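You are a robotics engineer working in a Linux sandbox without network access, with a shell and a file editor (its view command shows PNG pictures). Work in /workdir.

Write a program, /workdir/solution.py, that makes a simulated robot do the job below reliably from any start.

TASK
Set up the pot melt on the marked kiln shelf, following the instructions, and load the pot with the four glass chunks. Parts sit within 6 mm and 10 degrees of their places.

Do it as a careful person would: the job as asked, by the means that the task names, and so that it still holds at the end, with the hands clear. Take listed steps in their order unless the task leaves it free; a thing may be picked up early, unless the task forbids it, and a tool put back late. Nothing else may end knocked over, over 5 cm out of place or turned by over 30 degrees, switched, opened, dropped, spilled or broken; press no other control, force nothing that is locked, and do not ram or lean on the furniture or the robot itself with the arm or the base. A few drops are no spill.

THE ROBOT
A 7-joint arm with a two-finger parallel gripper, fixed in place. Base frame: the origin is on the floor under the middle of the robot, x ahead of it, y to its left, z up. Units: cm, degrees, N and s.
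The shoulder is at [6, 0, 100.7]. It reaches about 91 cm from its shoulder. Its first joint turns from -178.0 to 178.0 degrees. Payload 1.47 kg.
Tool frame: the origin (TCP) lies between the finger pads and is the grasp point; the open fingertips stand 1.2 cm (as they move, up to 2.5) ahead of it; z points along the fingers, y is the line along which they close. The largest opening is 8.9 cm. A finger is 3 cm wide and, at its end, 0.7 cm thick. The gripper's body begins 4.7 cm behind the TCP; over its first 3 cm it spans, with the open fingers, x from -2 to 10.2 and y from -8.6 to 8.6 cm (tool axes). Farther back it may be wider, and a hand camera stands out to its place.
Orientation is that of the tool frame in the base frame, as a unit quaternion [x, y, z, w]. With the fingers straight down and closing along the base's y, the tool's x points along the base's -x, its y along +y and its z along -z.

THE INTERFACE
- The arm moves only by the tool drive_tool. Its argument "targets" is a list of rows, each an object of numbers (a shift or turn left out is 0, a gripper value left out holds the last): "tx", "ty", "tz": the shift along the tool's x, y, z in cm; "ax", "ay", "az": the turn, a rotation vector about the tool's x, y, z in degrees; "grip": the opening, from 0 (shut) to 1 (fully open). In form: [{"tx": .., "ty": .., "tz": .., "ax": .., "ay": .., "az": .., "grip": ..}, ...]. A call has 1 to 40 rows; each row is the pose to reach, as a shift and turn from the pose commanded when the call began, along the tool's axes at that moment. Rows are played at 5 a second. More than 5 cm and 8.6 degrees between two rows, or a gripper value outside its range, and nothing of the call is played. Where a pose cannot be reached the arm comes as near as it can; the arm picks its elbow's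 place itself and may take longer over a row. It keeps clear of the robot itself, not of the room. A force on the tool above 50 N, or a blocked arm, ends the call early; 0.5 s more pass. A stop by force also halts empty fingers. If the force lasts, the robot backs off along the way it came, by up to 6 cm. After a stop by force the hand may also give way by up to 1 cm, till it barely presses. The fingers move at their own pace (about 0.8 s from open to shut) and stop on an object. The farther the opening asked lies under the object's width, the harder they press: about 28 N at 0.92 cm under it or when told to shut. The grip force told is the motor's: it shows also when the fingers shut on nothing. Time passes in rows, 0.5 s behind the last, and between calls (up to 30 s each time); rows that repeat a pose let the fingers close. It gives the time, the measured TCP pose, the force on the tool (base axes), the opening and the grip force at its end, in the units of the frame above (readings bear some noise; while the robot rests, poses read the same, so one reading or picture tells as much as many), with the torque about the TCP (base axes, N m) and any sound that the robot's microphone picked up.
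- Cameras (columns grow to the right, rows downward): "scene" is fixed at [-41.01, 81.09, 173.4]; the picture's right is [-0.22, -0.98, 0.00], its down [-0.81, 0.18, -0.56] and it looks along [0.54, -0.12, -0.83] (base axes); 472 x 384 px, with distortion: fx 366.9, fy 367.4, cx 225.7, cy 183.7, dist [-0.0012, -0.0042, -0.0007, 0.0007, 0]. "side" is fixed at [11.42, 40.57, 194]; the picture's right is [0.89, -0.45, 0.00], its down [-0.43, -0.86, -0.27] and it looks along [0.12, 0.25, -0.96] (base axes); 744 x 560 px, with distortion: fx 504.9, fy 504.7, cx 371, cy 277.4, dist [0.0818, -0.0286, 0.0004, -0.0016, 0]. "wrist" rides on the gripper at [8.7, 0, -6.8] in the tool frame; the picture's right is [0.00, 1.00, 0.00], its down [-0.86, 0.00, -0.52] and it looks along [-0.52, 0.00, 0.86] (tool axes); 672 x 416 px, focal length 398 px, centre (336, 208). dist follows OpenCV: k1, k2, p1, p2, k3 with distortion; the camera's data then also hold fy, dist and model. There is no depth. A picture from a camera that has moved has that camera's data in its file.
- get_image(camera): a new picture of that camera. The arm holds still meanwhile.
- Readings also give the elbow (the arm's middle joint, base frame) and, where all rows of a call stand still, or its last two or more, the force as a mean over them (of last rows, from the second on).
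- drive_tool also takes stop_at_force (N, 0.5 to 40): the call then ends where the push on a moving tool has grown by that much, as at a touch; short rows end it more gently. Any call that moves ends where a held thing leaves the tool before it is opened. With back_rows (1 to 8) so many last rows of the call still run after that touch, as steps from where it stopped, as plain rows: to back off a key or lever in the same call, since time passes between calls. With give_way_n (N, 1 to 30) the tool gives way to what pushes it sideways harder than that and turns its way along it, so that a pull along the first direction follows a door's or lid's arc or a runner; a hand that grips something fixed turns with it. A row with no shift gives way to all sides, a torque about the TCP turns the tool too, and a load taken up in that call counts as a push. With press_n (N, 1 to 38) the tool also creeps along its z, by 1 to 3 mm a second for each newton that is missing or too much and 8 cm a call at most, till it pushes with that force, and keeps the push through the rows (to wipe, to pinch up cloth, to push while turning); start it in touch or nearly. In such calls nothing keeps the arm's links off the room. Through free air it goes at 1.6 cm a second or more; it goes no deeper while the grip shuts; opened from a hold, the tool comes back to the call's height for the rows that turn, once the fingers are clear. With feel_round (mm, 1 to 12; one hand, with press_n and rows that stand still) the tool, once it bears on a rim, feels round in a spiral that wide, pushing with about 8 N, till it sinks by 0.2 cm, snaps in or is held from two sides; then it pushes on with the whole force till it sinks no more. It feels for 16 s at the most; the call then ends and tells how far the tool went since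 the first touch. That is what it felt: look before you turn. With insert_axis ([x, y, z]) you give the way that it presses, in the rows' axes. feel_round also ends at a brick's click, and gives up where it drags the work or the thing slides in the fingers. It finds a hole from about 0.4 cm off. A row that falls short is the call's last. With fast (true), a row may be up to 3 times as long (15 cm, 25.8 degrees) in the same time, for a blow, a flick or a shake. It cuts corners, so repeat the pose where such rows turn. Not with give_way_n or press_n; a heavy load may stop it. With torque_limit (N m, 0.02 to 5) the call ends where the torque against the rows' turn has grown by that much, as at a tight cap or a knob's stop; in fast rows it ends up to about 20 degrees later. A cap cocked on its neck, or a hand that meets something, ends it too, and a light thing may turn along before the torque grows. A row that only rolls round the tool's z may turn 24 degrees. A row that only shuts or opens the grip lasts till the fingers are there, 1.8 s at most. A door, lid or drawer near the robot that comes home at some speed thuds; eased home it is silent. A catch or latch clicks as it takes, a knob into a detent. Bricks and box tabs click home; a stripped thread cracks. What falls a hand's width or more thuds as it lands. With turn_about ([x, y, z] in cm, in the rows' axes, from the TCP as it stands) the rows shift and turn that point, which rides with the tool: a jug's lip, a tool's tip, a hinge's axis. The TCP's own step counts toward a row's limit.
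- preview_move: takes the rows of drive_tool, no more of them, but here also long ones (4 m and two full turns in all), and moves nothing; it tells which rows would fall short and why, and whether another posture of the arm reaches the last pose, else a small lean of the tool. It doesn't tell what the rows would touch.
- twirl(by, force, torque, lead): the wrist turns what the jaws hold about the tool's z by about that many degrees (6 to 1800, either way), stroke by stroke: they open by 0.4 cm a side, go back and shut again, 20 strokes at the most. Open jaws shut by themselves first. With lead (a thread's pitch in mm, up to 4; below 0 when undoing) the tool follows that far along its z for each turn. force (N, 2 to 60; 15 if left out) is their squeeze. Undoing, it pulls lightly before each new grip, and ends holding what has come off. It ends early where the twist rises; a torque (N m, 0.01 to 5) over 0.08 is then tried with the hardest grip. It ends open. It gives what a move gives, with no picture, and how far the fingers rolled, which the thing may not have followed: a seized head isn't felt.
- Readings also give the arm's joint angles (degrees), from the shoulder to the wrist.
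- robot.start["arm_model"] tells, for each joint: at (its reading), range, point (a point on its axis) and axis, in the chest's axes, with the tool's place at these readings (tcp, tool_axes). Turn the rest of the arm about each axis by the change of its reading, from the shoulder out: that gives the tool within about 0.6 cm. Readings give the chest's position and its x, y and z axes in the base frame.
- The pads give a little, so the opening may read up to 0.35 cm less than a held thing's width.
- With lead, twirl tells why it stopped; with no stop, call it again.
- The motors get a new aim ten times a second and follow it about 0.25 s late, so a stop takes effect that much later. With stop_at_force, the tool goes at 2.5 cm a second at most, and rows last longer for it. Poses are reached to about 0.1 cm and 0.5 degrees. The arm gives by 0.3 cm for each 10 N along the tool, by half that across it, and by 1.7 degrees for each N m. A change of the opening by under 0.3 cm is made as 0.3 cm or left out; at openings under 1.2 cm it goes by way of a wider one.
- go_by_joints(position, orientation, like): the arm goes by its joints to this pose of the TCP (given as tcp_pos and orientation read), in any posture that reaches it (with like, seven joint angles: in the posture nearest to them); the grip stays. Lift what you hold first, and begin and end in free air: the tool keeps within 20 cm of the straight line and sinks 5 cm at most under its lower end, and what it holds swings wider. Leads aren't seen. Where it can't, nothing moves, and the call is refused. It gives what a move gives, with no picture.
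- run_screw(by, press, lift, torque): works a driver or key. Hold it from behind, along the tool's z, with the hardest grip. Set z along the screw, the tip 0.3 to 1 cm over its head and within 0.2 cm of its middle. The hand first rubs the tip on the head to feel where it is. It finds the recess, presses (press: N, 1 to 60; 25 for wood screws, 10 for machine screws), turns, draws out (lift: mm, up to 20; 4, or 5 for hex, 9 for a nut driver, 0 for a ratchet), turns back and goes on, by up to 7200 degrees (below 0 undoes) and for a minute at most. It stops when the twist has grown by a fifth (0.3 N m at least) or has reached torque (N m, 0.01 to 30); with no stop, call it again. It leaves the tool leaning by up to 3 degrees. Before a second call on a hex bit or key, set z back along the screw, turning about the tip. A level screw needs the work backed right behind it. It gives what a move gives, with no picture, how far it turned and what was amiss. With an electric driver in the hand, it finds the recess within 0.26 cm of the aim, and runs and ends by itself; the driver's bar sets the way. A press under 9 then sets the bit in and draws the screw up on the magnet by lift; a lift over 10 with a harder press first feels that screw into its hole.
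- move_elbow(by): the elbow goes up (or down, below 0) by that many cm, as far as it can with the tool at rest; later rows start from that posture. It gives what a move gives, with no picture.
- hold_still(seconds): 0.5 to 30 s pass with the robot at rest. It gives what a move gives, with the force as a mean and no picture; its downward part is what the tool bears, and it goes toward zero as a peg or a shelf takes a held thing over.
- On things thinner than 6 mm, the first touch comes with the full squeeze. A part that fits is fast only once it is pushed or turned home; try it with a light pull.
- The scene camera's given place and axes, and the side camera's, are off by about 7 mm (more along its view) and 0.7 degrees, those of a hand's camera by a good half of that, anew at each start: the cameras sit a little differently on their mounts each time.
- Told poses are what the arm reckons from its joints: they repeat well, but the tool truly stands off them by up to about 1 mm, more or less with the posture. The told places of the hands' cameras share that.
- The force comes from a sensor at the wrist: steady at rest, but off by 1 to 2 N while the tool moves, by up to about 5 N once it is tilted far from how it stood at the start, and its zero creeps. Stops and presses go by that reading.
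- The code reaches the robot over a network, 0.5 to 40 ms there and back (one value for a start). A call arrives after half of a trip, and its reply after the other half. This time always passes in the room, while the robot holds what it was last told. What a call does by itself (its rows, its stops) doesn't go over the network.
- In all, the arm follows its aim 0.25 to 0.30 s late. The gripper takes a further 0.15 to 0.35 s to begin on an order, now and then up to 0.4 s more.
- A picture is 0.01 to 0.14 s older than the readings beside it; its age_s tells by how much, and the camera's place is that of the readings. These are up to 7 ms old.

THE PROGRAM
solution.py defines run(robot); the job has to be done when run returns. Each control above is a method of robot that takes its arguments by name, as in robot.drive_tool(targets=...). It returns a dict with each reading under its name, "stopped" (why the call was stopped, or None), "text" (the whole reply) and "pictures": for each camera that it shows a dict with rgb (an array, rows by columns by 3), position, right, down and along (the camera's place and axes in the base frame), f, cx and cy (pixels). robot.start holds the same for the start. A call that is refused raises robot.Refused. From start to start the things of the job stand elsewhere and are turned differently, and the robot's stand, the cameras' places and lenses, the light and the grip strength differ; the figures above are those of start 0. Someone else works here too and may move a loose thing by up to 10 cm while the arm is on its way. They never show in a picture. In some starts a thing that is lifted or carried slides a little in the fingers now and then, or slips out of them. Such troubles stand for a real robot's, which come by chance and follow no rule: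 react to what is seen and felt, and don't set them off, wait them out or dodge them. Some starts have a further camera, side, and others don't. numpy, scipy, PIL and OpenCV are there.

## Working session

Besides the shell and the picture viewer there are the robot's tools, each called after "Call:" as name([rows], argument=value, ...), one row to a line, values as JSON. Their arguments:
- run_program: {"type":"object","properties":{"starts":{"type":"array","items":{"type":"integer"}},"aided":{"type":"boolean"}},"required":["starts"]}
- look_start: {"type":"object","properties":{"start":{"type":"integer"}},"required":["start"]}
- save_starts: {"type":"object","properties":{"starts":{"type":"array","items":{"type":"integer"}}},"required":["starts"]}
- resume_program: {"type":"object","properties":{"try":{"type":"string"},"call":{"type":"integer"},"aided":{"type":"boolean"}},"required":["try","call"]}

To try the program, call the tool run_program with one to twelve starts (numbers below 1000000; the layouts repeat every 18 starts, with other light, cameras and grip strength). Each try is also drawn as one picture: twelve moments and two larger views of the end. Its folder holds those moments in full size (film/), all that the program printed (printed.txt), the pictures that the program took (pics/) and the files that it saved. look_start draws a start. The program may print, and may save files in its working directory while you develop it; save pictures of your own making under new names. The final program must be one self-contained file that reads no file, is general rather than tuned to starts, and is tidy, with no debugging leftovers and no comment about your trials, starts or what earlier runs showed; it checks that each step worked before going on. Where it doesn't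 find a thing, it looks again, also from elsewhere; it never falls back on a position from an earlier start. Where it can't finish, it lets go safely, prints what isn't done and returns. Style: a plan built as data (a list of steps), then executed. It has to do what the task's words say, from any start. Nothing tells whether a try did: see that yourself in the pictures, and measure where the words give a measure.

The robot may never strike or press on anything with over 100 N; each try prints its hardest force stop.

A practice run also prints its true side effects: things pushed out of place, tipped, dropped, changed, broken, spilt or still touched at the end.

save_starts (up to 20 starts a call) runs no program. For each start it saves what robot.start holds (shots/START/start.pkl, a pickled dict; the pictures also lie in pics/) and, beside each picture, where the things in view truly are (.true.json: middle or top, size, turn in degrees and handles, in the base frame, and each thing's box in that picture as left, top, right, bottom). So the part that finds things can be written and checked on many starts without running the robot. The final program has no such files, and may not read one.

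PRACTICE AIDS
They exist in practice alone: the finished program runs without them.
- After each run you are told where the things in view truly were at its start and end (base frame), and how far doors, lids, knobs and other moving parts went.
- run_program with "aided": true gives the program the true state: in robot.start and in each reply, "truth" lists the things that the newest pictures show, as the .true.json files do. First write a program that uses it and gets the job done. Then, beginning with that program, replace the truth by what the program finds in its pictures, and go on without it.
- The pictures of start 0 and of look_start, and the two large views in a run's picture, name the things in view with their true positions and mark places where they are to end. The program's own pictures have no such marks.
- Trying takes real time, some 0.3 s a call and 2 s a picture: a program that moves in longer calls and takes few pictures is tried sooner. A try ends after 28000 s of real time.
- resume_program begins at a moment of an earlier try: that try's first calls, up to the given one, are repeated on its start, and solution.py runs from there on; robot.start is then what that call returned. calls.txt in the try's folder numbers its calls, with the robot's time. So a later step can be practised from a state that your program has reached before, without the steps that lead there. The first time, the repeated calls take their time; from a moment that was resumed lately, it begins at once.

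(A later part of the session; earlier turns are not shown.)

View /tmp/a.png

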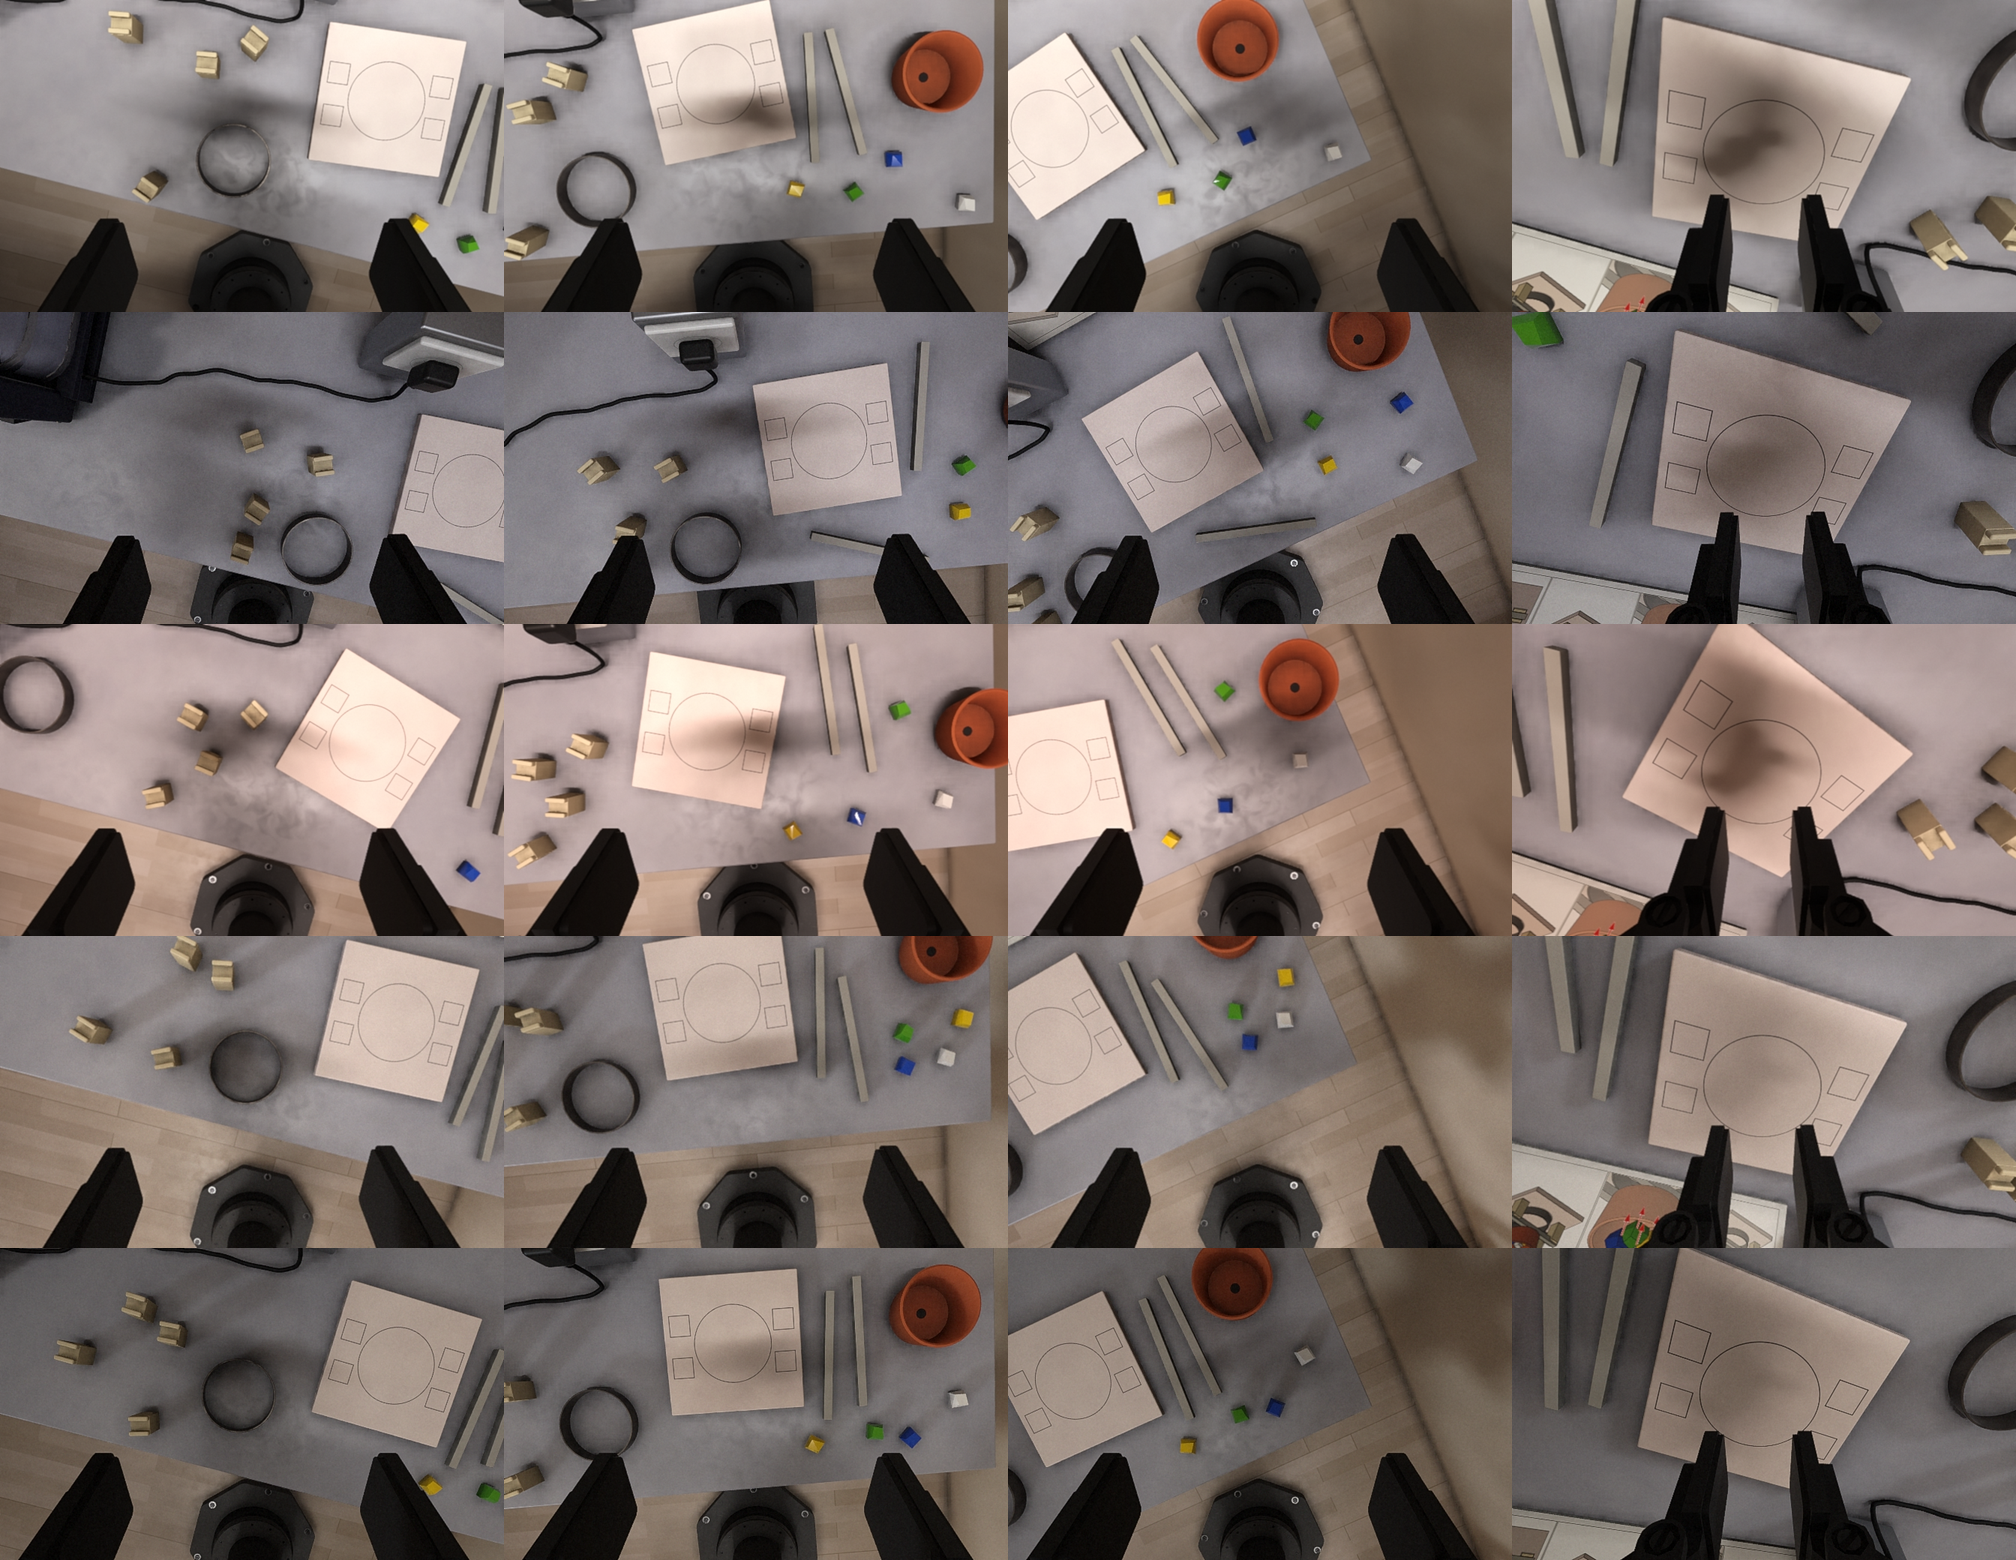

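```bash
mkdir -p /workdir/src; cd /workdir; cat > dev/core0.py <<'E'
import cv2, numpy as np
from scipy.spatial import ConvexHull
from scipy.spatial.transform import Rotation

def pose(at=(0, 0, 0), turn=(0, 0, 0)):
    T = np.eye(4); T[:3, :3] = Rotation.from_rotvec(turn, degrees=True).as_matrix(); T[:3, 3] = at
    return T
def apply(T, P): return np.asarray(P, float) @ T[:3, :3].T + T[:3, 3]
inv = np.linalg.inv

def box(x, y, z): return np.array([(a, b, c) for a in x for b in y for c in z], float)
def line(a, b, gap=0.25, margin=0.15):
    a, b = np.array(a, float), np.array(b, float); L = np.linalg.norm(b - a); t = (b - a) / L
    s = np.linspace(margin, L - margin, max(2, int(L / gap)))
    return np.c_[a + s[:, None] * t, np.tile(t, (len(s), 1))]
def loop(c, **kw): return np.vstack([line(a, b, **kw) for a, b in zip(c, np.roll(c, -1, 0))])
def rect(x, y, z, **kw): return loop(np.array([(x[0], y[0], z), (x[1], y[0], z), (x[1], y[1], z), (x[0], y[1], z)]), **kw)
def circle(r, z, n=72):
    a = np.arange(n) * 2 * np.pi / n
    return np.c_[r * np.cos(a), r * np.sin(a), np.full(n, z), -np.sin(a), np.cos(a), np.zeros(n)]

class View:
    def __init__(s, e):
        p = e['pic']; s.rgb = p['rgb']; s.f = p['f']; s.c = np.array([p['cx'], p['cy']]) - 0.5
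        s.told = np.eye(4); s.told[:3, :3] = Rotation.from_matrix(np.c_[p['right'], p['down'], p['along']]).as_matrix(); s.told[:3, 3] = p['position']
        s.tool = np.eye(4); s.tool[:3, :3] = Rotation.from_quat(e['state']['orientation']).as_matrix(); s.tool[:3, 3] = e['state']['tcp_pos']
        s.opening = e['state']['opening']
        g = cv2.GaussianBlur(s.rgb.astype(np.float32), (0, 0), 0.7)
        s.feat = np.dstack([g.mean(2), 1.5 * (g[..., 0] - g[..., 1]), 1.5 * (g[..., 1] - g[..., 2])])
    def pix(s, C): return C[..., :2] / C[..., 2:] * s.f + s.c
def sample(img, uv):
    uv = np.asarray(uv, np.float32)
    return cv2.remap(img, uv[..., 0].reshape(len(uv), -1), uv[..., 1].reshape(len(uv), -1), cv2.INTER_LINEAR, borderMode=cv2.BORDER_REPLICATE).reshape(uv.shape[:-1] + img.shape[2:])
def match(v, M, E, reach, ridge=False):
    P = apply(M, E[:, :3]); uv = v.pix(P); t = v.pix(P + 0.05 * E[:, 3:6] @ M[:3, :3].T) - uv
    t /= np.linalg.norm(t, axis=1)[:, None] + 1e-9; n = np.c_[-t[:, 1], t[:, 0]]
    s = np.arange(-reach - 2, reach + 2.1, 0.5)
    prof = sum(sample(v.feat, uv[:, None] + s[None, :, None] * n[:, None] + k * t[:, None]) for k in (-1.5, 0, 1.5)) / 3
    Y = prof[..., 0]
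    if ridge: g = np.minimum(Y[:, 8:], Y[:, :-8]) * 0.3 + (Y[:, 8:] + Y[:, :-8]) * 0.35 - Y[:, 4:-4]
    else: g = np.linalg.norm(prof[:, 5:-3] - prof[:, 3:-5], axis=2)
    g = g / (Y.mean(1)[:, None] + 20); s = s[4:-4]
    peak = (g[:, 1:-1] >= g[:, 2:]) & (g[:, 1:-1] > g[:, :-2])
    k = np.argmax(peak * g[:, 1:-1] * np.exp(-0.5 * (s[1:-1] / reach / 0.6) ** 2), 1) + 1; i = np.arange(len(k))
    a, b, c = g[i, k - 1], g[i, k], g[i, k + 1]
    d = s[k] + 0.25 * np.clip((a - c) / (a - 2 * b + c - 1e-9), -1, 1)
    ok = peak[i, k - 1] & (uv > 4).all(1) & (uv < np.array(v.rgb.shape[1::-1]) - 5).all(1)
    return uv + d[:, None] * n, n, b * ok
E
cat > dev/fit_marks.py <<'E'
import sys; sys.path.insert(0,'dev')
from core0 import *; import pickle
from scipy.optimize import least_squares
def marks(g):
    r,px,py,h,half=g
    return np.vstack([circle(r,0)]+[rect((sx*px-h,sx*px+h),(sy*py-h,sy*py+h),0,gap=2*h/8.5,margin=0.3) for sx in(-1,1) for sy in (-1,1)])
out={}
for i in [0,1,2,3,5]:
    d=pickle.load(open(f'runs/005_start{i}/data.pkl','rb'))
    V=[View(e) for e in d['log'] if e['tag']=='shelf']
    t=[t for t in d['T'] if 'shelf' in t['name']][0]
    x=np.r_[t['centre'][:2],69.9,t['yaw'],np.zeros(6),5.4,7.25,2.9,1.45,9.5, 0]
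    x0=x.copy()
    def Ms(x): return [inv(v.told@pose(x[4:7],x[7:10]))@pose(x[:3],(0,0,x[3])) for v in V]
    for reach in (14,10,6,3,3):
        m=[match(v,M,marks(x[10:15]),reach,True) for v,M in zip(V,Ms(x))]
        def res(x):
            E=marks(x[10:15])
            return np.concatenate([(((((v.pix(apply(M,E[:,:3]))-v.c)*(1+x[15]/100)+v.c)-q)*n).sum(1))[w>0.03] for v,M,(q,n,w) in zip(V,Ms(x),m)]+[(x[10:15]-x0[10:15])*(3000 if reach>6 else .01),x[15:]*(1000 if len(sys.argv)<2 else .01)])
        s=least_squares(res,x,loss='soft_l1' if reach>6 else 'cauchy',f_scale=1); x=s.x
    print(i,'shelf err',(x[:4]-x0[:4]).round(2),'mount',x[4:10].round(2),'geom',x[10:14].round(3),'f',x[15].round(2),'rms',np.median(abs(s.fun)).round(2),len(s.fun))
    print('   told mount',(inv(V[0].tool)@V[0].told).round(3)[:3].tolist())
    out[i]=x
pickle.dump(out,open('dev/mounts.pkl','wb'))
E
python3 dev/fit_marks.py f | grep -v told; python3 dev/fit_marks.py
```

```text
0 shelf err [ 0.07  0.04  0.03 -0.75] mount [ 0.15 -0.12  0.94 -0.17 -0.31  0.69] geom [5.259 7.064 2.851 1.387] f -0.26 rms 0.22 1372
1 shelf err [-0.03 -0.1  -0.02  0.5 ] mount [-0.57 -0.33 -0.26  0.06  0.66 -0.24] geom [5.329 7.158 2.889 1.406] f 0.45 rms 0.14 1386
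2 shelf err [ 0.02 -0.09 -0.03 -0.79] mount [ 0.31  0.5   0.01  0.57 -0.31  0.43] geom [5.345 7.179 2.9   1.41 ] f 0.01 rms 0.11 1340
3 shelf err [ 0.02 -0.04 -0.01 -0.37] mount [ 0.09  0.08 -0.52  0.06  0.    0.67] geom [5.373 7.216 2.913 1.417] f 0.03 rms 0.08 1370
5 shelf err [ 0.11 -0.1  -0.02 -0.04] mount [ 0.22  0.44 -0.07  0.29 -0.06  0.03] geom [5.431 7.294 2.943 1.432] f -0.67 rms 0.13 1370
0 shelf err [ 0.07  0.04  0.02 -0.77] mount [ 0.15 -0.13  0.93 -0.19 -0.32  0.71] geom [5.247 7.049 2.845 1.384] f -0.0 rms 0.23 1372
   told mount [[-0.001, -0.856, -0.517, 8.626], [1.0, -0.001, -0.0, -0.063], [-0.001, -0.517, 0.856, -6.738]]
1 shelf err [-0.03 -0.1  -0.01  0.48] mount [-0.56 -0.33 -0.29  0.08  0.66 -0.22] geom [5.357 7.195 2.904 1.413] f 0.0 rms 0.12 1385
   told mount [[0.001, -0.856, -0.518, 8.616], [1.0, 0.002, 0.0, 0.028], [0.001, -0.518, 0.856, -6.765]]
2 shelf err [ 0.02 -0.09 -0.03 -0.79] mount [ 0.31  0.5   0.01  0.57 -0.31  0.42] geom [5.345 7.18  2.9   1.41 ] f 0.0 rms 0.11 1340
   told mount [[0.0, -0.857, -0.516, 8.59], [1.0, 0.001, -0.0, -0.0], [0.001, -0.516, 0.857, -6.762]]
3 shelf err [ 0.02 -0.04 -0.01 -0.37] mount [ 0.09  0.08 -0.52  0.07  0.    0.67] geom [5.374 7.217 2.914 1.417] f 0.0 rms 0.08 1370
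   told mount [[0.001, -0.856, -0.517, 8.613], [1.0, 0.001, 0.0, 0.042], [0.0, -0.517, 0.856, -6.737]]
5 shelf err [ 0.11 -0.1  -0.03 -0.06] mount [ 0.23  0.42 -0.03  0.27 -0.07  0.05] geom [5.388 7.238 2.92  1.421] f -0.0 rms 0.13 1372
   told mount [[0.001, -0.855, -0.519, 8.659], [1.0, 0.001, 0.002, 0.001], [-0.001, -0.519, 0.855, -6.719]]
```

```bash
cd /workdir; cat > dev/fit_marks2.py <<'E'
import sys; sys.path.insert(0,'dev')
from core0 import *; import pickle
from scipy.optimize import least_squares
def marks(g):
    r,px,py,h=g
    return np.vstack([circle(r,0)]+[rect((sx*px-h,sx*px+h),(sy*py-h,sy*py+h),0,gap=2*h/8.5,margin=0.3) for sx in(-1,1) for sy in (-1,1)])
E=marks((5.36,7.2,2.9,1.413))
X=pickle.load(open('dev/mounts.pkl','rb')); tm=[]
np.set_printoptions(suppress=True,linewidth=200)
for i in [0,1,2,3,5]:
    d=pickle.load(open(f'runs/005_start{i}/data.pkl','rb'))
    V=[View(e) for e in d['log'] if e['tag']=='shelf']
    tm+=[inv(v.tool)@v.told for v in [View(e) for e in d['log']]]
    x=X[i][:10]
    def Ms(x): return [inv(v.told@pose(x[4:7],x[7:10]))@pose(x[:3],(0,0,x[3])) for v in V]
    for reach in (6,3,3):
        m=[match(v,M,E,reach,True) for v,M in zip(V,Ms(x))]
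        def res(x): return np.concatenate([(((v.pix(apply(M,E[:,:3]))-q)*n).sum(1))[w>0.03] for v,M,(q,n,w) in zip(V,Ms(x),m)])
        s=least_squares(res,x,loss='cauchy',f_scale=1); x=s.x
    print(i,x.round(2),np.median(abs(s.fun)).round(2))
    for v in V:
        y=x[:4].copy()
        Mf=lambda y:inv(v.told@pose(x[4:7],x[7:10]))@pose(y[:3],(0,0,y[3]))
        for reach in (8,5,3):
            q,n,w=match(v,Mf(y),E,reach,True)
            s=least_squares(lambda y:(((v.pix(apply(Mf(y),E[:,:3]))-q)*n).sum(1))[w>0.03],y,loss='cauchy'); y=s.x
        print('    ',(y-x[:4]).round(3),np.median(abs(s.fun)).round(2),(w>0.03).mean().round(2))
    X[i]=x
pickle.dump(X,open('dev/mounts2.pkl','wb'))
print(np.mean(tm,0).round(4),np.std(tm,0).round(4))
E
python3 dev/fit_marks2.py
```

```text
0 [ 50.07  49.24  69.93 -38.66   0.15  -0.12   0.36  -0.18  -0.3    0.61] 0.25
     [ 0.035 -0.019 -0.015  0.034] 0.06 1.0
     [ 0.038 -0.005  0.026 -0.047] 0.07 1.0
     [-0.008  0.027  0.003 -0.073] 0.07 0.98
     [-0.022  0.007 -0.016  0.032] 0.06 0.86
     [-0.008  0.009  0.032  0.073] 0.06 1.0
     [-0.004  0.002 -0.001 -0.045] 0.06 1.0
     [ 0.005 -0.029 -0.044 -0.042] 0.04 1.0
1 [ 55.67  33.4   69.89 -40.51  -0.57  -0.33  -0.3    0.08   0.66  -0.23] 0.13
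     [ 0.003 -0.002  0.014 -0.07 ] 0.06 1.0
     [-0.007  0.002 -0.01   0.044] 0.06 1.0
     [-0.018 -0.019 -0.017  0.036] 0.05 0.98
     [ 0.021  0.02  -0.004 -0.035] 0.07 0.9
     [-0.01   0.006  0.028 -0.016] 0.05 1.0
     [ 0.017  0.007 -0.004  0.008] 0.05 1.0
     [ 0.006  0.006 -0.002  0.039] 0.04 1.0
2 [ 46.62  48.11  69.87 -60.76   0.31   0.5   -0.06   0.57  -0.31   0.4 ] 0.11
     [ 0.012 -0.004  0.003  0.016] 0.05 1.0
     [-0.017 -0.002 -0.003  0.034] 0.04 0.98
     [-0.013 -0.027  0.02  -0.001] 0.05 0.9
     [0.006 0.017 0.018 0.022] 0.06 0.82
     [-0.011  0.003 -0.015  0.008] 0.04 1.0
     [ 0.007 -0.006 -0.008 -0.014] 0.07 0.98
     [ 0.011  0.004 -0.008 -0.03 ] 0.05 1.0
3 [ 52.52  50.06  69.89 -42.39   0.09   0.07  -0.44   0.06  -0.     0.69] 0.08
     [ 0.01  -0.001  0.012  0.025] 0.04 1.0
     [-0.009 -0.007 -0.012  0.011] 0.05 1.0
     [-0.002 -0.004  0.014 -0.006] 0.05 0.96
     [-0.007  0.005  0.007  0.034] 0.06 0.9
     [-0.004  0.014 -0.007 -0.011] 0.05 1.0
     [-0.002 -0.001  0.005 -0.003] 0.05 0.96
     [ 0.003 -0.006  0.001 -0.053] 0.06 1.0
5 [ 50.41  46.3   69.87 -46.05   0.22   0.41   0.12   0.26  -0.06   0.04] 0.13
     [-0.023  0.008 -0.006 -0.016] 0.04 1.0
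     [-0.007 -0.001 -0.03   0.009] 0.06 1.0
     [ 0.016  0.023 -0.022  0.047] 0.06 0.95
     [ 0.004 -0.015 -0.015  0.005] 0.07 0.88
     [ 0.016  0.008  0.01  -0.066] 0.08 1.0
     [-0.013  0.005  0.031  0.011] 0.06 1.0
     [0.002 0.012 0.003 0.034] 0.05 1.0
[[ 0.0004 -0.8558 -0.5173  8.6487]
 [ 1.      0.0002  0.0004  0.0009]
 [-0.0002 -0.5173  0.8558 -6.734 ]
 [ 0.      0.      0.      1.    ]] [[0.0011 0.0005 0.0009 0.0371]
 [0.     0.001  0.001  0.0341]
 [0.0009 0.0009 0.0005 0.0176]
 [0.     0.     0.     0.    ]]
```

```bash
cd /workdir; cat > dev/fing.py <<'E'
import sys; sys.path.insert(0,'dev')
from core0 import *; import pickle
X=pickle.load(open('dev/mounts2.pkl','rb'))
MOUNT=np.eye(4); MOUNT[:3,:3]=Rotation.from_matrix([[0,-.8558,-.5173],[1,0,0],[0,-.5173,.8558]]).as_matrix(); MOUNT[:3,3]=8.65,0,-6.735
def tip(w): return 2.53-(5.8-np.sqrt(5.8**2-(w/2-0.8)**2))
def fingers(w,g):
    hx,t1,t2,step,pad,px,dz,pz,dy=g
    e=tip(w)+dz; out=[]
    for s in(-1,1):
        y=lambda a:s*(w/2+a+dy)
        kw=dict(margin=0.08)
        out+=[np.c_[np.linspace([hx,y(pad+.08),e],[hx,y(t1-.08),e],5),np.tile([0,1,0],(5,1))],
              np.c_[np.linspace([hx,y(t1),e-.12],[hx,y(t1),e-step+.3],6),np.tile([0,0,1],(6,1))],
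              np.c_[np.linspace([hx,y(t2),e-step-.12],[hx,y(t2),e-step-1.5],8),np.tile([0,0,1],(8,1))],
              np.c_[np.linspace([px-.4,y(0),e-pz],[-px+.4,y(0),e-pz],8),np.tile([1,0,0],(8,1))],
              np.c_[np.linspace([-px,y(0),e-.5],[-px,y(0),e-1.8],6),np.tile([0,0,1],(6,1))]]
        if w<5: out+=[np.c_[np.linspace([hx,y(t1+.2),e-step],[hx,y(t2-.08),e-step],4),np.tile([0,1,0],(4,1))]]
    E=np.vstack(out)
    return E
def draw(im,uv,k,col):
    for u in uv: cv2.circle(im,tuple(np.round((u+.5)*k*8-4).astype(int)),10,col,-1,cv2.LINE_AA,3)
if __name__=='__main__':
    from scipy.optimize import least_squares
    g=np.array([1.6,.65,1.25,1.15,.15,1.5,0,0.05,0])
    VV=[]
    for i in X:
        d=pickle.load(open(f'runs/005_start{i}/data.pkl','rb'))
        for e in d['log']:
            if e['tag']=='shelf' and e['state']['opening']>1: VV.append((View(e),inv(MOUNT@pose(X[i][4:7],X[i][7:10])),i))
    for reach in (8,5,3):
        m=[match(v,M,fingers(v.opening,g),reach) for v,M,_ in VV]; g0=g.copy()
        s=least_squares(lambda g:np.concatenate([(((v.pix(apply(M,fingers(v.opening,g)[:,:3]))-q)*n).sum(1))[w>0.1] for (v,M,_),(q,n,w) in zip(VV,m)]+[(g-g0)*3]),g,loss='cauchy'); g=s.x
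        print(g.round(3),np.median(abs(s.fun)))
    T=[]
    for v,M,i in VV[18:21]:
        im=cv2.resize((255*(v.rgb/255.)**0.6).astype(np.uint8),None,fx=3,fy=3,interpolation=cv2.INTER_CUBIC)
        draw(im,v.pix(apply(M,fingers(v.opening,g)[:,:3])),3,(0,255,0)); T.append(im[690:,150:1850]); print(v.opening)
    cv2.imwrite('/tmp/a.png',np.vstack(T)[...,::-1])
E
python3 dev/fing.py
```

```text
[ 1.523  0.693  1.135  1.159  0.158  1.512 -0.143 -0.066  0.028] 0.7145877947535604
[ 1.525  0.699  1.109  1.173  0.158  1.511 -0.15  -0.072  0.028] 0.7235659095841884
[ 1.525  0.698  1.121  1.172  0.158  1.514 -0.152 -0.073  0.029] 0.5499093868611242
8.88
4.44
2.64
```

View /tmp/a.png

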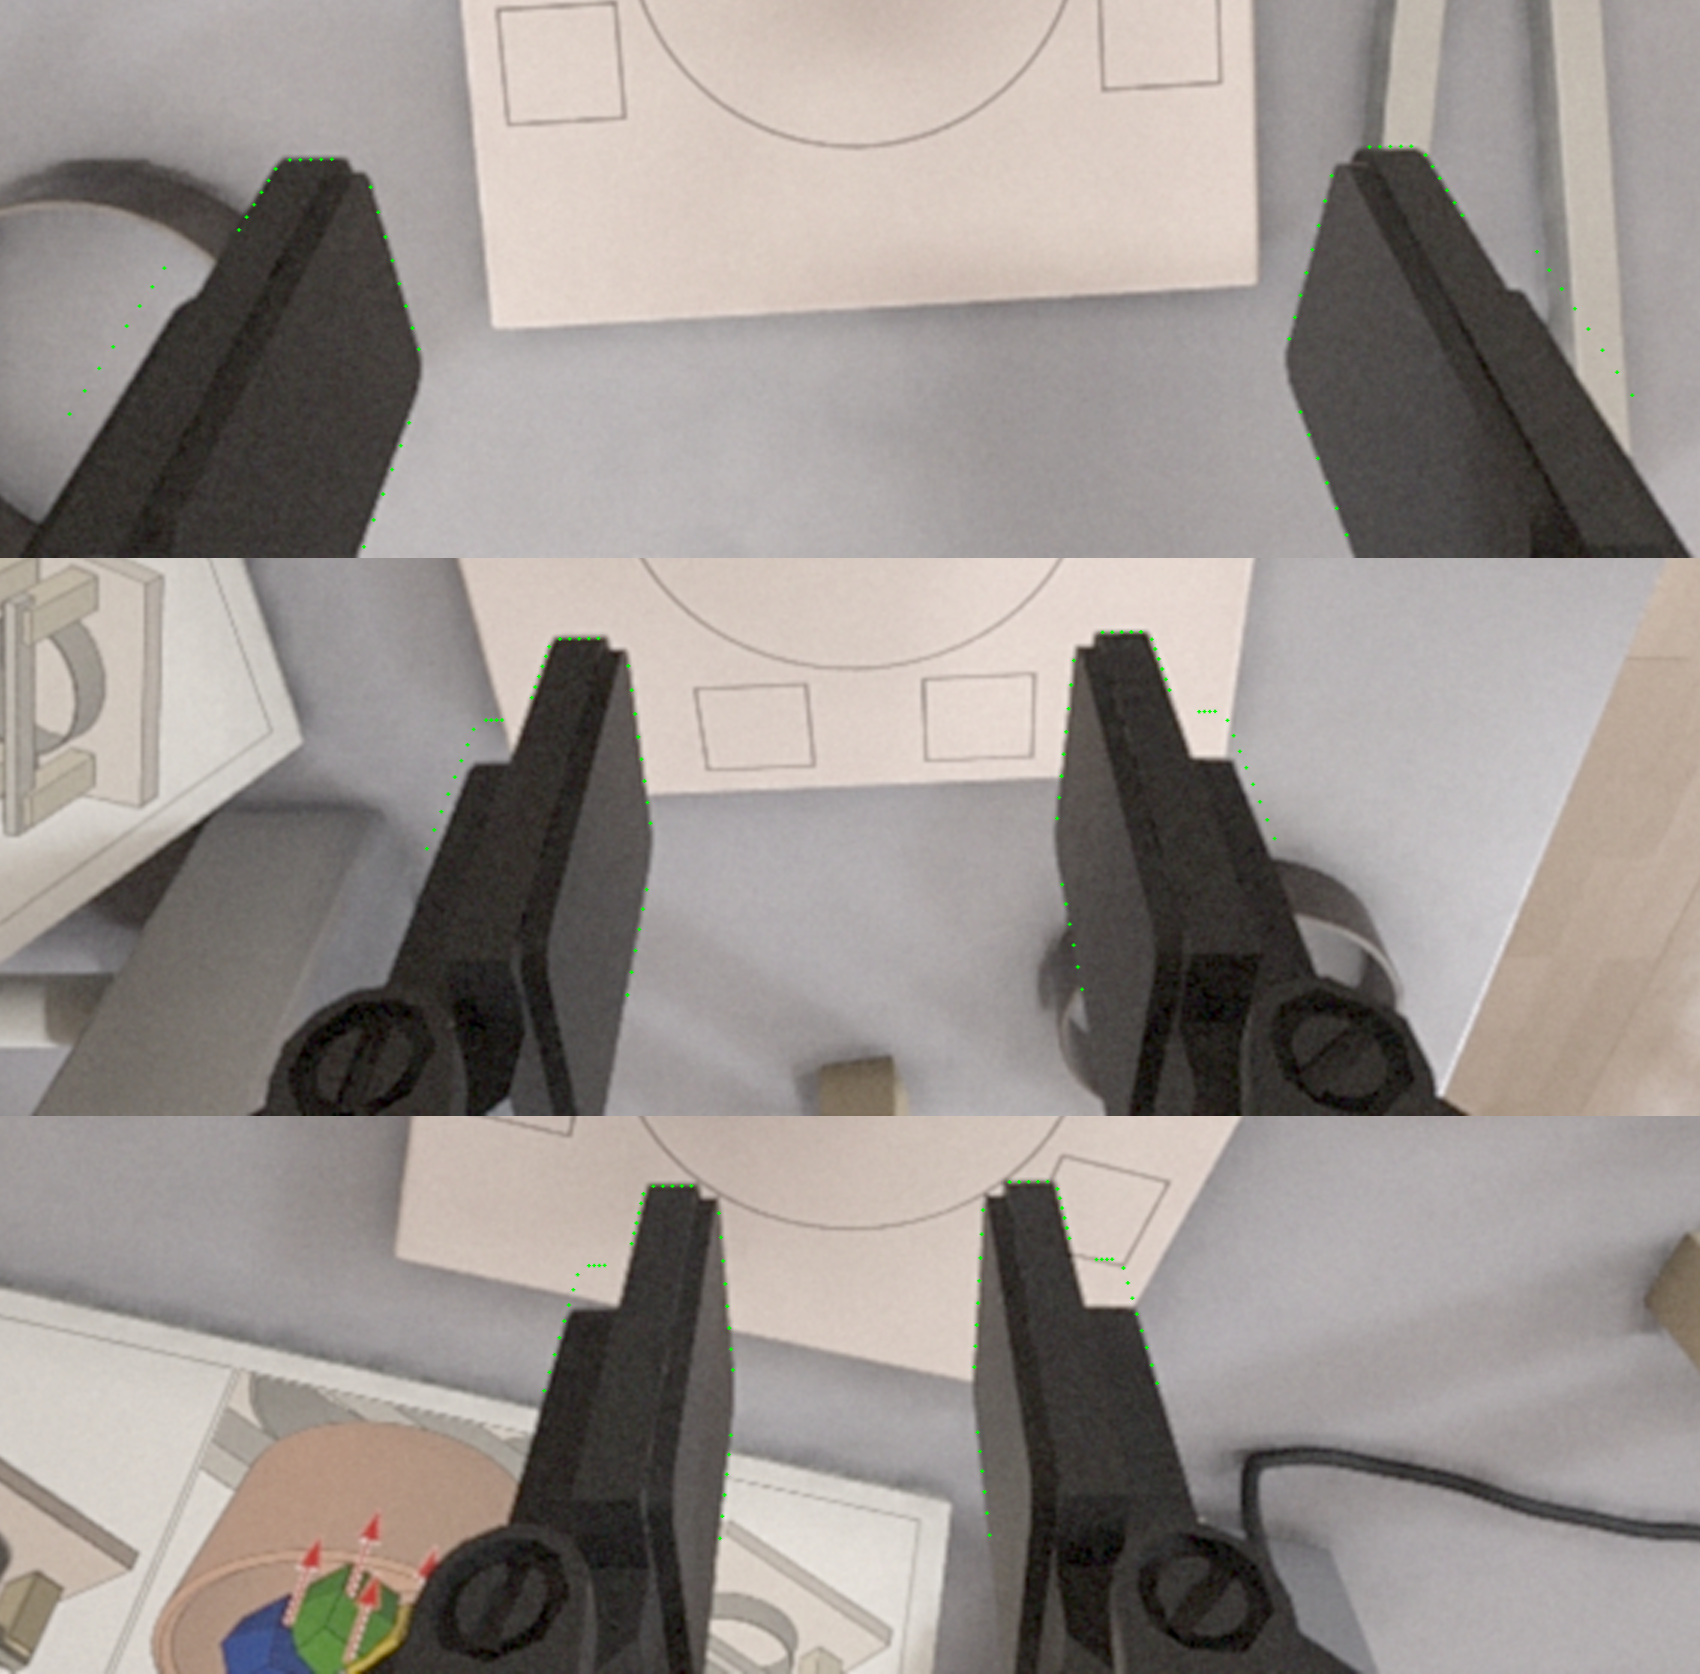

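```bash
cd /workdir; cat > dev/fing2.py <<'E'
import sys; sys.path.insert(0,'dev')
from core0 import *; import pickle
from scipy.optimize import least_squares
from fing import MOUNT,X,draw
np.set_printoptions(suppress=True,linewidth=200)
def fingers(w,g):
    hx,t1,t2,step,px,e0,pz,dy,hx2,L,off,sc=g
    e=e0-(L-np.sqrt(L**2-(w/2-off)**2)); out=[]
    def ln(a,b,n): a=np.array(a);b=np.array(b); return np.c_[np.linspace(a,b,n),np.tile((b-a)/np.linalg.norm(b-a),(n,1))]
    for s in(-1,1):
        y=lambda a:s*(w/2*sc+a+dy)
        out+=[ln([hx,y(.3),e],[hx,y(t1-.1),e],5),ln([hx,y(t1),e-.15],[hx,y(t1),e-.9],6),
              ln([hx2,y(t2),e-step-.15],[hx2,y(t2),e-step-1.3],8),
              ln([px-.4,y(0),e-pz],[-px+.4,y(0),e-pz],8),ln([-px,y(0),e-.5],[-px,y(0),e-1.8],6)]
        if w<5: out+=[ln([hx2,y(t2-.3),e-step],[hx2,y(t2-.1),e-step],4)]
    return np.vstack(out)
def marks(g):
    r,px,py,h=g
    return np.vstack([circle(r,0,36)]+[rect((sx*px-h,sx*px+h),(sy*py-h,sy*py+h),0,gap=2*h/3.5,margin=0.3) for sx in(-1,1) for sy in (-1,1)])
D={i:[View(e) for e in pickle.load(open(f'runs/005_start{i}/data.pkl','rb'))['log'] if e['tag']=='shelf'] for i in X}
x=np.r_[[1.52,.69,1.3,1.15,1.5,2.38,-.07,.02,1.0,5.8,.8,1.0],5.36,7.2,2.9,1.413,np.concatenate([X[i][:10] for i in X])]
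def items(x):
    E=marks(x[12:16])
    for k,i in enumerate(X):
        y=x[16+10*k:26+10*k]; C=pose(y[4:7],y[7:10])
        for v in D[i]:
            yield v,inv(v.told@C)@pose(y[:3],(0,0,y[3])),E,True
            if v.opening>1: yield v,inv(MOUNT@C),fingers(v.opening,x[:12]),False
for reach in (7,4,3):
    m=[match(v,M,E,reach,r) for v,M,E,r in items(x)]; x0=x.copy()
    s=least_squares(lambda x:np.concatenate([(((v.pix(apply(M,E[:,:3]))-q)*n).sum(1))[w>(.03 if r else .1)] for (v,M,E,r),(q,n,w) in zip(items(x),m)]+[(x-x0)[:12]*1]),x,loss='cauchy',f_scale=.7,max_nfev=15); x=s.x
    print(x[:16].round(3),np.median(abs(s.fun)))
print(x[16:].reshape(-1,10).round(2))
for (v,M,E,r),(q,n,w) in list(zip(items(x),m)):
    if not r: print('%.2f:%.2f'%(v.opening,np.median(abs(((v.pix(apply(M,E[:,:3]))-q)*n).sum(1)))),end=' ')
pickle.dump({i:x[16+10*k:26+10*k] for k,i in enumerate(X)},open('dev/mounts3.pkl','wb'))
E
time python3 dev/fing2.py
```

```text
[ 1.511  0.686  1.396  0.901  1.581  2.383 -0.129  0.015  0.69   5.465  0.912  1.01   5.358  7.197  2.905  1.413] 0.14687306306232517
[ 1.586  0.679  1.384  0.889  1.479  2.293 -0.126  0.015  0.768  5.503  0.913  1.001  5.359  7.198  2.905  1.413] 0.14526312034097377
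[ 1.594  0.679  1.383  0.888  1.466  2.276 -0.129  0.015  0.778  5.517  0.908  1.     5.361  7.2    2.906  1.413] 0.14423152783607845
[[ 50.06  49.24  69.94 -37.88  -0.11  -0.05   0.34  -0.04   0.23  -0.05]
 [ 55.67  33.4   69.9  -41.08  -0.39  -0.31  -0.33   0.11   0.31   0.26]
 [ 46.62  48.11  69.86 -60.38   0.24   0.46  -0.05   0.5   -0.16   0.06]
 [ 52.52  50.06  69.9  -42.12   0.07   0.08  -0.46   0.07   0.05   0.43]
 [ 50.41  46.3   69.85 -46.01   0.23   0.44   0.13   0.32  -0.08  -0.01]]
8.88:0.10 4.40:0.17 2.72:0.23 8.88:0.16 4.44:0.38 8.88:0.18 8.87:0.26 4.50:0.27 2.67:0.19 8.87:0.33 4.50:0.30 8.87:0.29 8.89:0.10 4.41:0.17 2.58:0.39 8.89:0.10 4.41:0.12 8.89:0.17 8.88:0.13 4.44:0.13 2.64:0.11 8.88:0.33 4.40:0.09 8.88:0.14 8.88:0.12 4.39:0.25 2.60:0.14 8.88:0.16 4.39:0.15 8.88:0.15 /workdir/dev/fing2.py:8: RuntimeWarning: invalid value encountered in sqrt
  e=e0-(L-np.sqrt(L**2-(w/2-off)**2)); out=[]

real	0m15.519s
user	0m17.470s
sys	0m0.157s
```

```bash
cd /workdir; cat > dev/dims.py <<'E'
import sys; sys.path.insert(0,'dev')
from core0 import *; import pickle
from scipy.optimize import least_squares
from fing import MOUNT,draw
np.set_printoptions(suppress=True,linewidth=200)
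X=pickle.load(open('dev/mounts3.pkl','rb'))
def planes(v):
    return np.unique(ConvexHull(v).equations.round(6),axis=0)
def hidden(solids,eye,P,eps=0.04):
    h=np.zeros(len(P),bool)
    for s in solids:
        q=planes(s); a=q[:,:3]@eye+q[:,3]+eps; b=P@q[:,:3].T+q[:,3]+eps
        t=a/np.where(abs(a-b)<1e-9,1e-9,a-b)
        h|=np.maximum(np.where(a>=b,t,0).max(1),0)<np.minimum(np.where(a<b,t,1).min(1),1)
    return h
def ln(a,b,n): a=np.array(a,float);b=np.array(b,float); return np.c_[np.linspace(a,b,n+2)[1:-1],np.tile((b-a)/np.linalg.norm(b-a),(n,1))]
def rc(x,y,z,n,m): c=[(x[0],y[0],z),(x[1],y[0],z),(x[1],y[1],z),(x[0],y[1],z)]; return np.vstack([ln(c[i],c[(i+1)%4],(n,m)[i%2]) for i in range(4)])
def post(g):
    hx,hy,gap,fl,top=g
    S=[box((-hx,hx),(-hy,hy),(0,fl))]+[box((-hx,hx),(s*gap,s*hy),(fl-1,top)) for s in(-1,1)]
    E=[rc((-hx,hx),(s*gap,s*hy),top,8,2) for s in(-1,1)]+[rc((-hx,hx),(-gap,gap),fl,8,5),rc((-hx,hx),(-hy,hy),0,6,6)]+[ln((a*hx,b*hy,0),(a*hx,b*hy,top),10) for a in(-1,1) for b in(-1,1)]
    return S,np.vstack(E)
def wall(r0,r1,R0,R1,z0,z1,n=32):
    a=np.arange(n+1)*2*np.pi/n
    return [np.array([(r*np.cos(b),r*np.sin(b),z) for b in (a[i]-.03,a[i+1]+.03) for r,z in((r0,z0),(R0,z0),(r1,z1),(R1,z1))]) for i in range(n)]
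def ring(g):
    ri,ro,h=g
    return wall(ri,ri,ro,ro,0,h),np.vstack([circle(r,z) for r in(ri,ro) for z in(0,h)])
def pot(g):
    Ro,Ri,h,ro,ri,fl,hole=g
    return wall(ri-(Ri-ri)*fl/(h-fl),Ri,ro,Ro,0,h)+[circle(ro,0,32)[:,:3].tolist()+circle(ro,fl,32)[:,:3].tolist()],np.vstack([circle(Ro,h),circle(Ri,h),circle(ro,0),circle(ri,fl),circle(hole,fl,16)])
def bar(g):
    l,w,h=g
    return [box((-l,l),(-w,w),(0,h))],np.vstack([rc((-l,l),(-w,w),z,30,4) for z in (0,h)])
tiles=[]
for name,fn,g in (('post',post,[1.27,1.27,.72,4.2,4.95]),('ring',ring,[5.05,5.25,2.2]),('pot',pot,[4.95,4.45,5.7,4.0,3.6,.6,.6]),('bar',bar,[9,.6,1.2])):
    obs=[]
    for i in X:
        d=pickle.load(open(f'runs/005_start{i}/data.pkl','rb'))
        for t in d['T']:
            if name not in t['name']: continue
            vs=[]
            for e in d['log']:
                v=View(e); v.W=inv(v.told@pose(X[i][4:7],X[i][7:10])); c=apply(v.W,t['centre']); uv=v.pix(c)
                if 8<c[2]<(28 if name=='post' else 36) and 90<uv[0]<580 and 50<uv[1]<(250 if v.opening<8 else 300) : vs.append(v)
            if vs: obs.append((t,vs,X[i][2]-1.4))
    ng=len(g); x=np.r_[g,np.concatenate([[*t['centre'][:2],t['yaw']] for t,_,_ in obs])]; xt=x.copy()
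    def items(x):
        for k,(t,vs,z) in enumerate(obs):
            y=x[ng+3*k:ng+3*k+3]
            for v in vs: yield v,v.W@pose((y[0],y[1],z),(0,0,y[2]))
    for reach in (7,5,3,3):
        S,E=fn(x[:ng]); m=[match(v,M,E,reach) for v,M in items(x)]; x0=x.copy()
        ok=[(w>.04)&~hidden(S,inv(M)[:3,3],E[:,:3]) for (v,M),(q,n,w) in zip(items(x),m)]
        def res(x):
            E=fn(x[:ng])[1]
            return np.concatenate([(((v.pix(apply(M,E[:,:3]))-q)*n).sum(1))[o] for (v,M),(q,n,w),o in zip(items(x),m,ok)]+[(x-x0)*.5])
        s=least_squares(res,x,loss='cauchy',f_scale=.7,max_nfev=8); x=s.x
    print(name,x[:ng].round(3),np.median(abs(s.fun)).round(2),len(m)); print('   err',(x-xt)[ng:].reshape(-1,3).mean(0).round(2),(x-xt)[ng:].reshape(-1,3).std(0).round(2))
    S,E=fn(x[:ng]); it=sorted(items(x),key=lambda a:a[1][2,3])[:8:2]
    for v,M in it:
        uv=v.pix(apply(M,E[:,:3]))[~hidden(S,inv(M)[:3,3],E[:,:3])]; c=(uv.min(0)+uv.max(0))/2; r=np.ptp(uv,axis=0).max()/2+10; k=210/r
        A=np.array([[k,0,210-k*c[0]],[0,k,210-k*c[1]]]); im=cv2.warpAffine((255*(v.rgb/255.)**0.7).astype(np.uint8),A,(420,420),flags=cv2.INTER_CUBIC)
        for u in uv: cv2.circle(im,tuple(np.round(((u-c)*k+210)*8).astype(int)),8,(0,255,0),-1,cv2.LINE_AA,3)
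        tiles.append(im)
    while len(tiles)%4: tiles.append(tiles[-1]*0)
cv2.imwrite('/tmp/a.png',np.vstack([np.hstack(tiles[i:i+4]) for i in range(0,len(tiles),4)])[...,::-1])
E
time python3 dev/dims.py
```

```text
post [1.276 1.276 0.713 4.161 4.867] 0.33 40
   err [ 0.03 -0.01  0.07] [0.06 0.04 0.5 ]
ring [5.106 5.108 2.29 ] 0.6 12
   err [-0.02  0.1   2.63] [0.05 0.07 4.51]
pot [4.996 4.505 5.588 4.084 3.73  0.597 0.53 ] 0.49 7
   err [ 0.01 -0.07 -0.07] [0.03 0.03 0.15]
bar [8.984 0.581 1.141] 0.24 44
   err [ 0.02 -0.04  0.09] [0.06 0.05 0.36]
real	0m11.612s
user	0m15.356s
sys	0m0.446s
```

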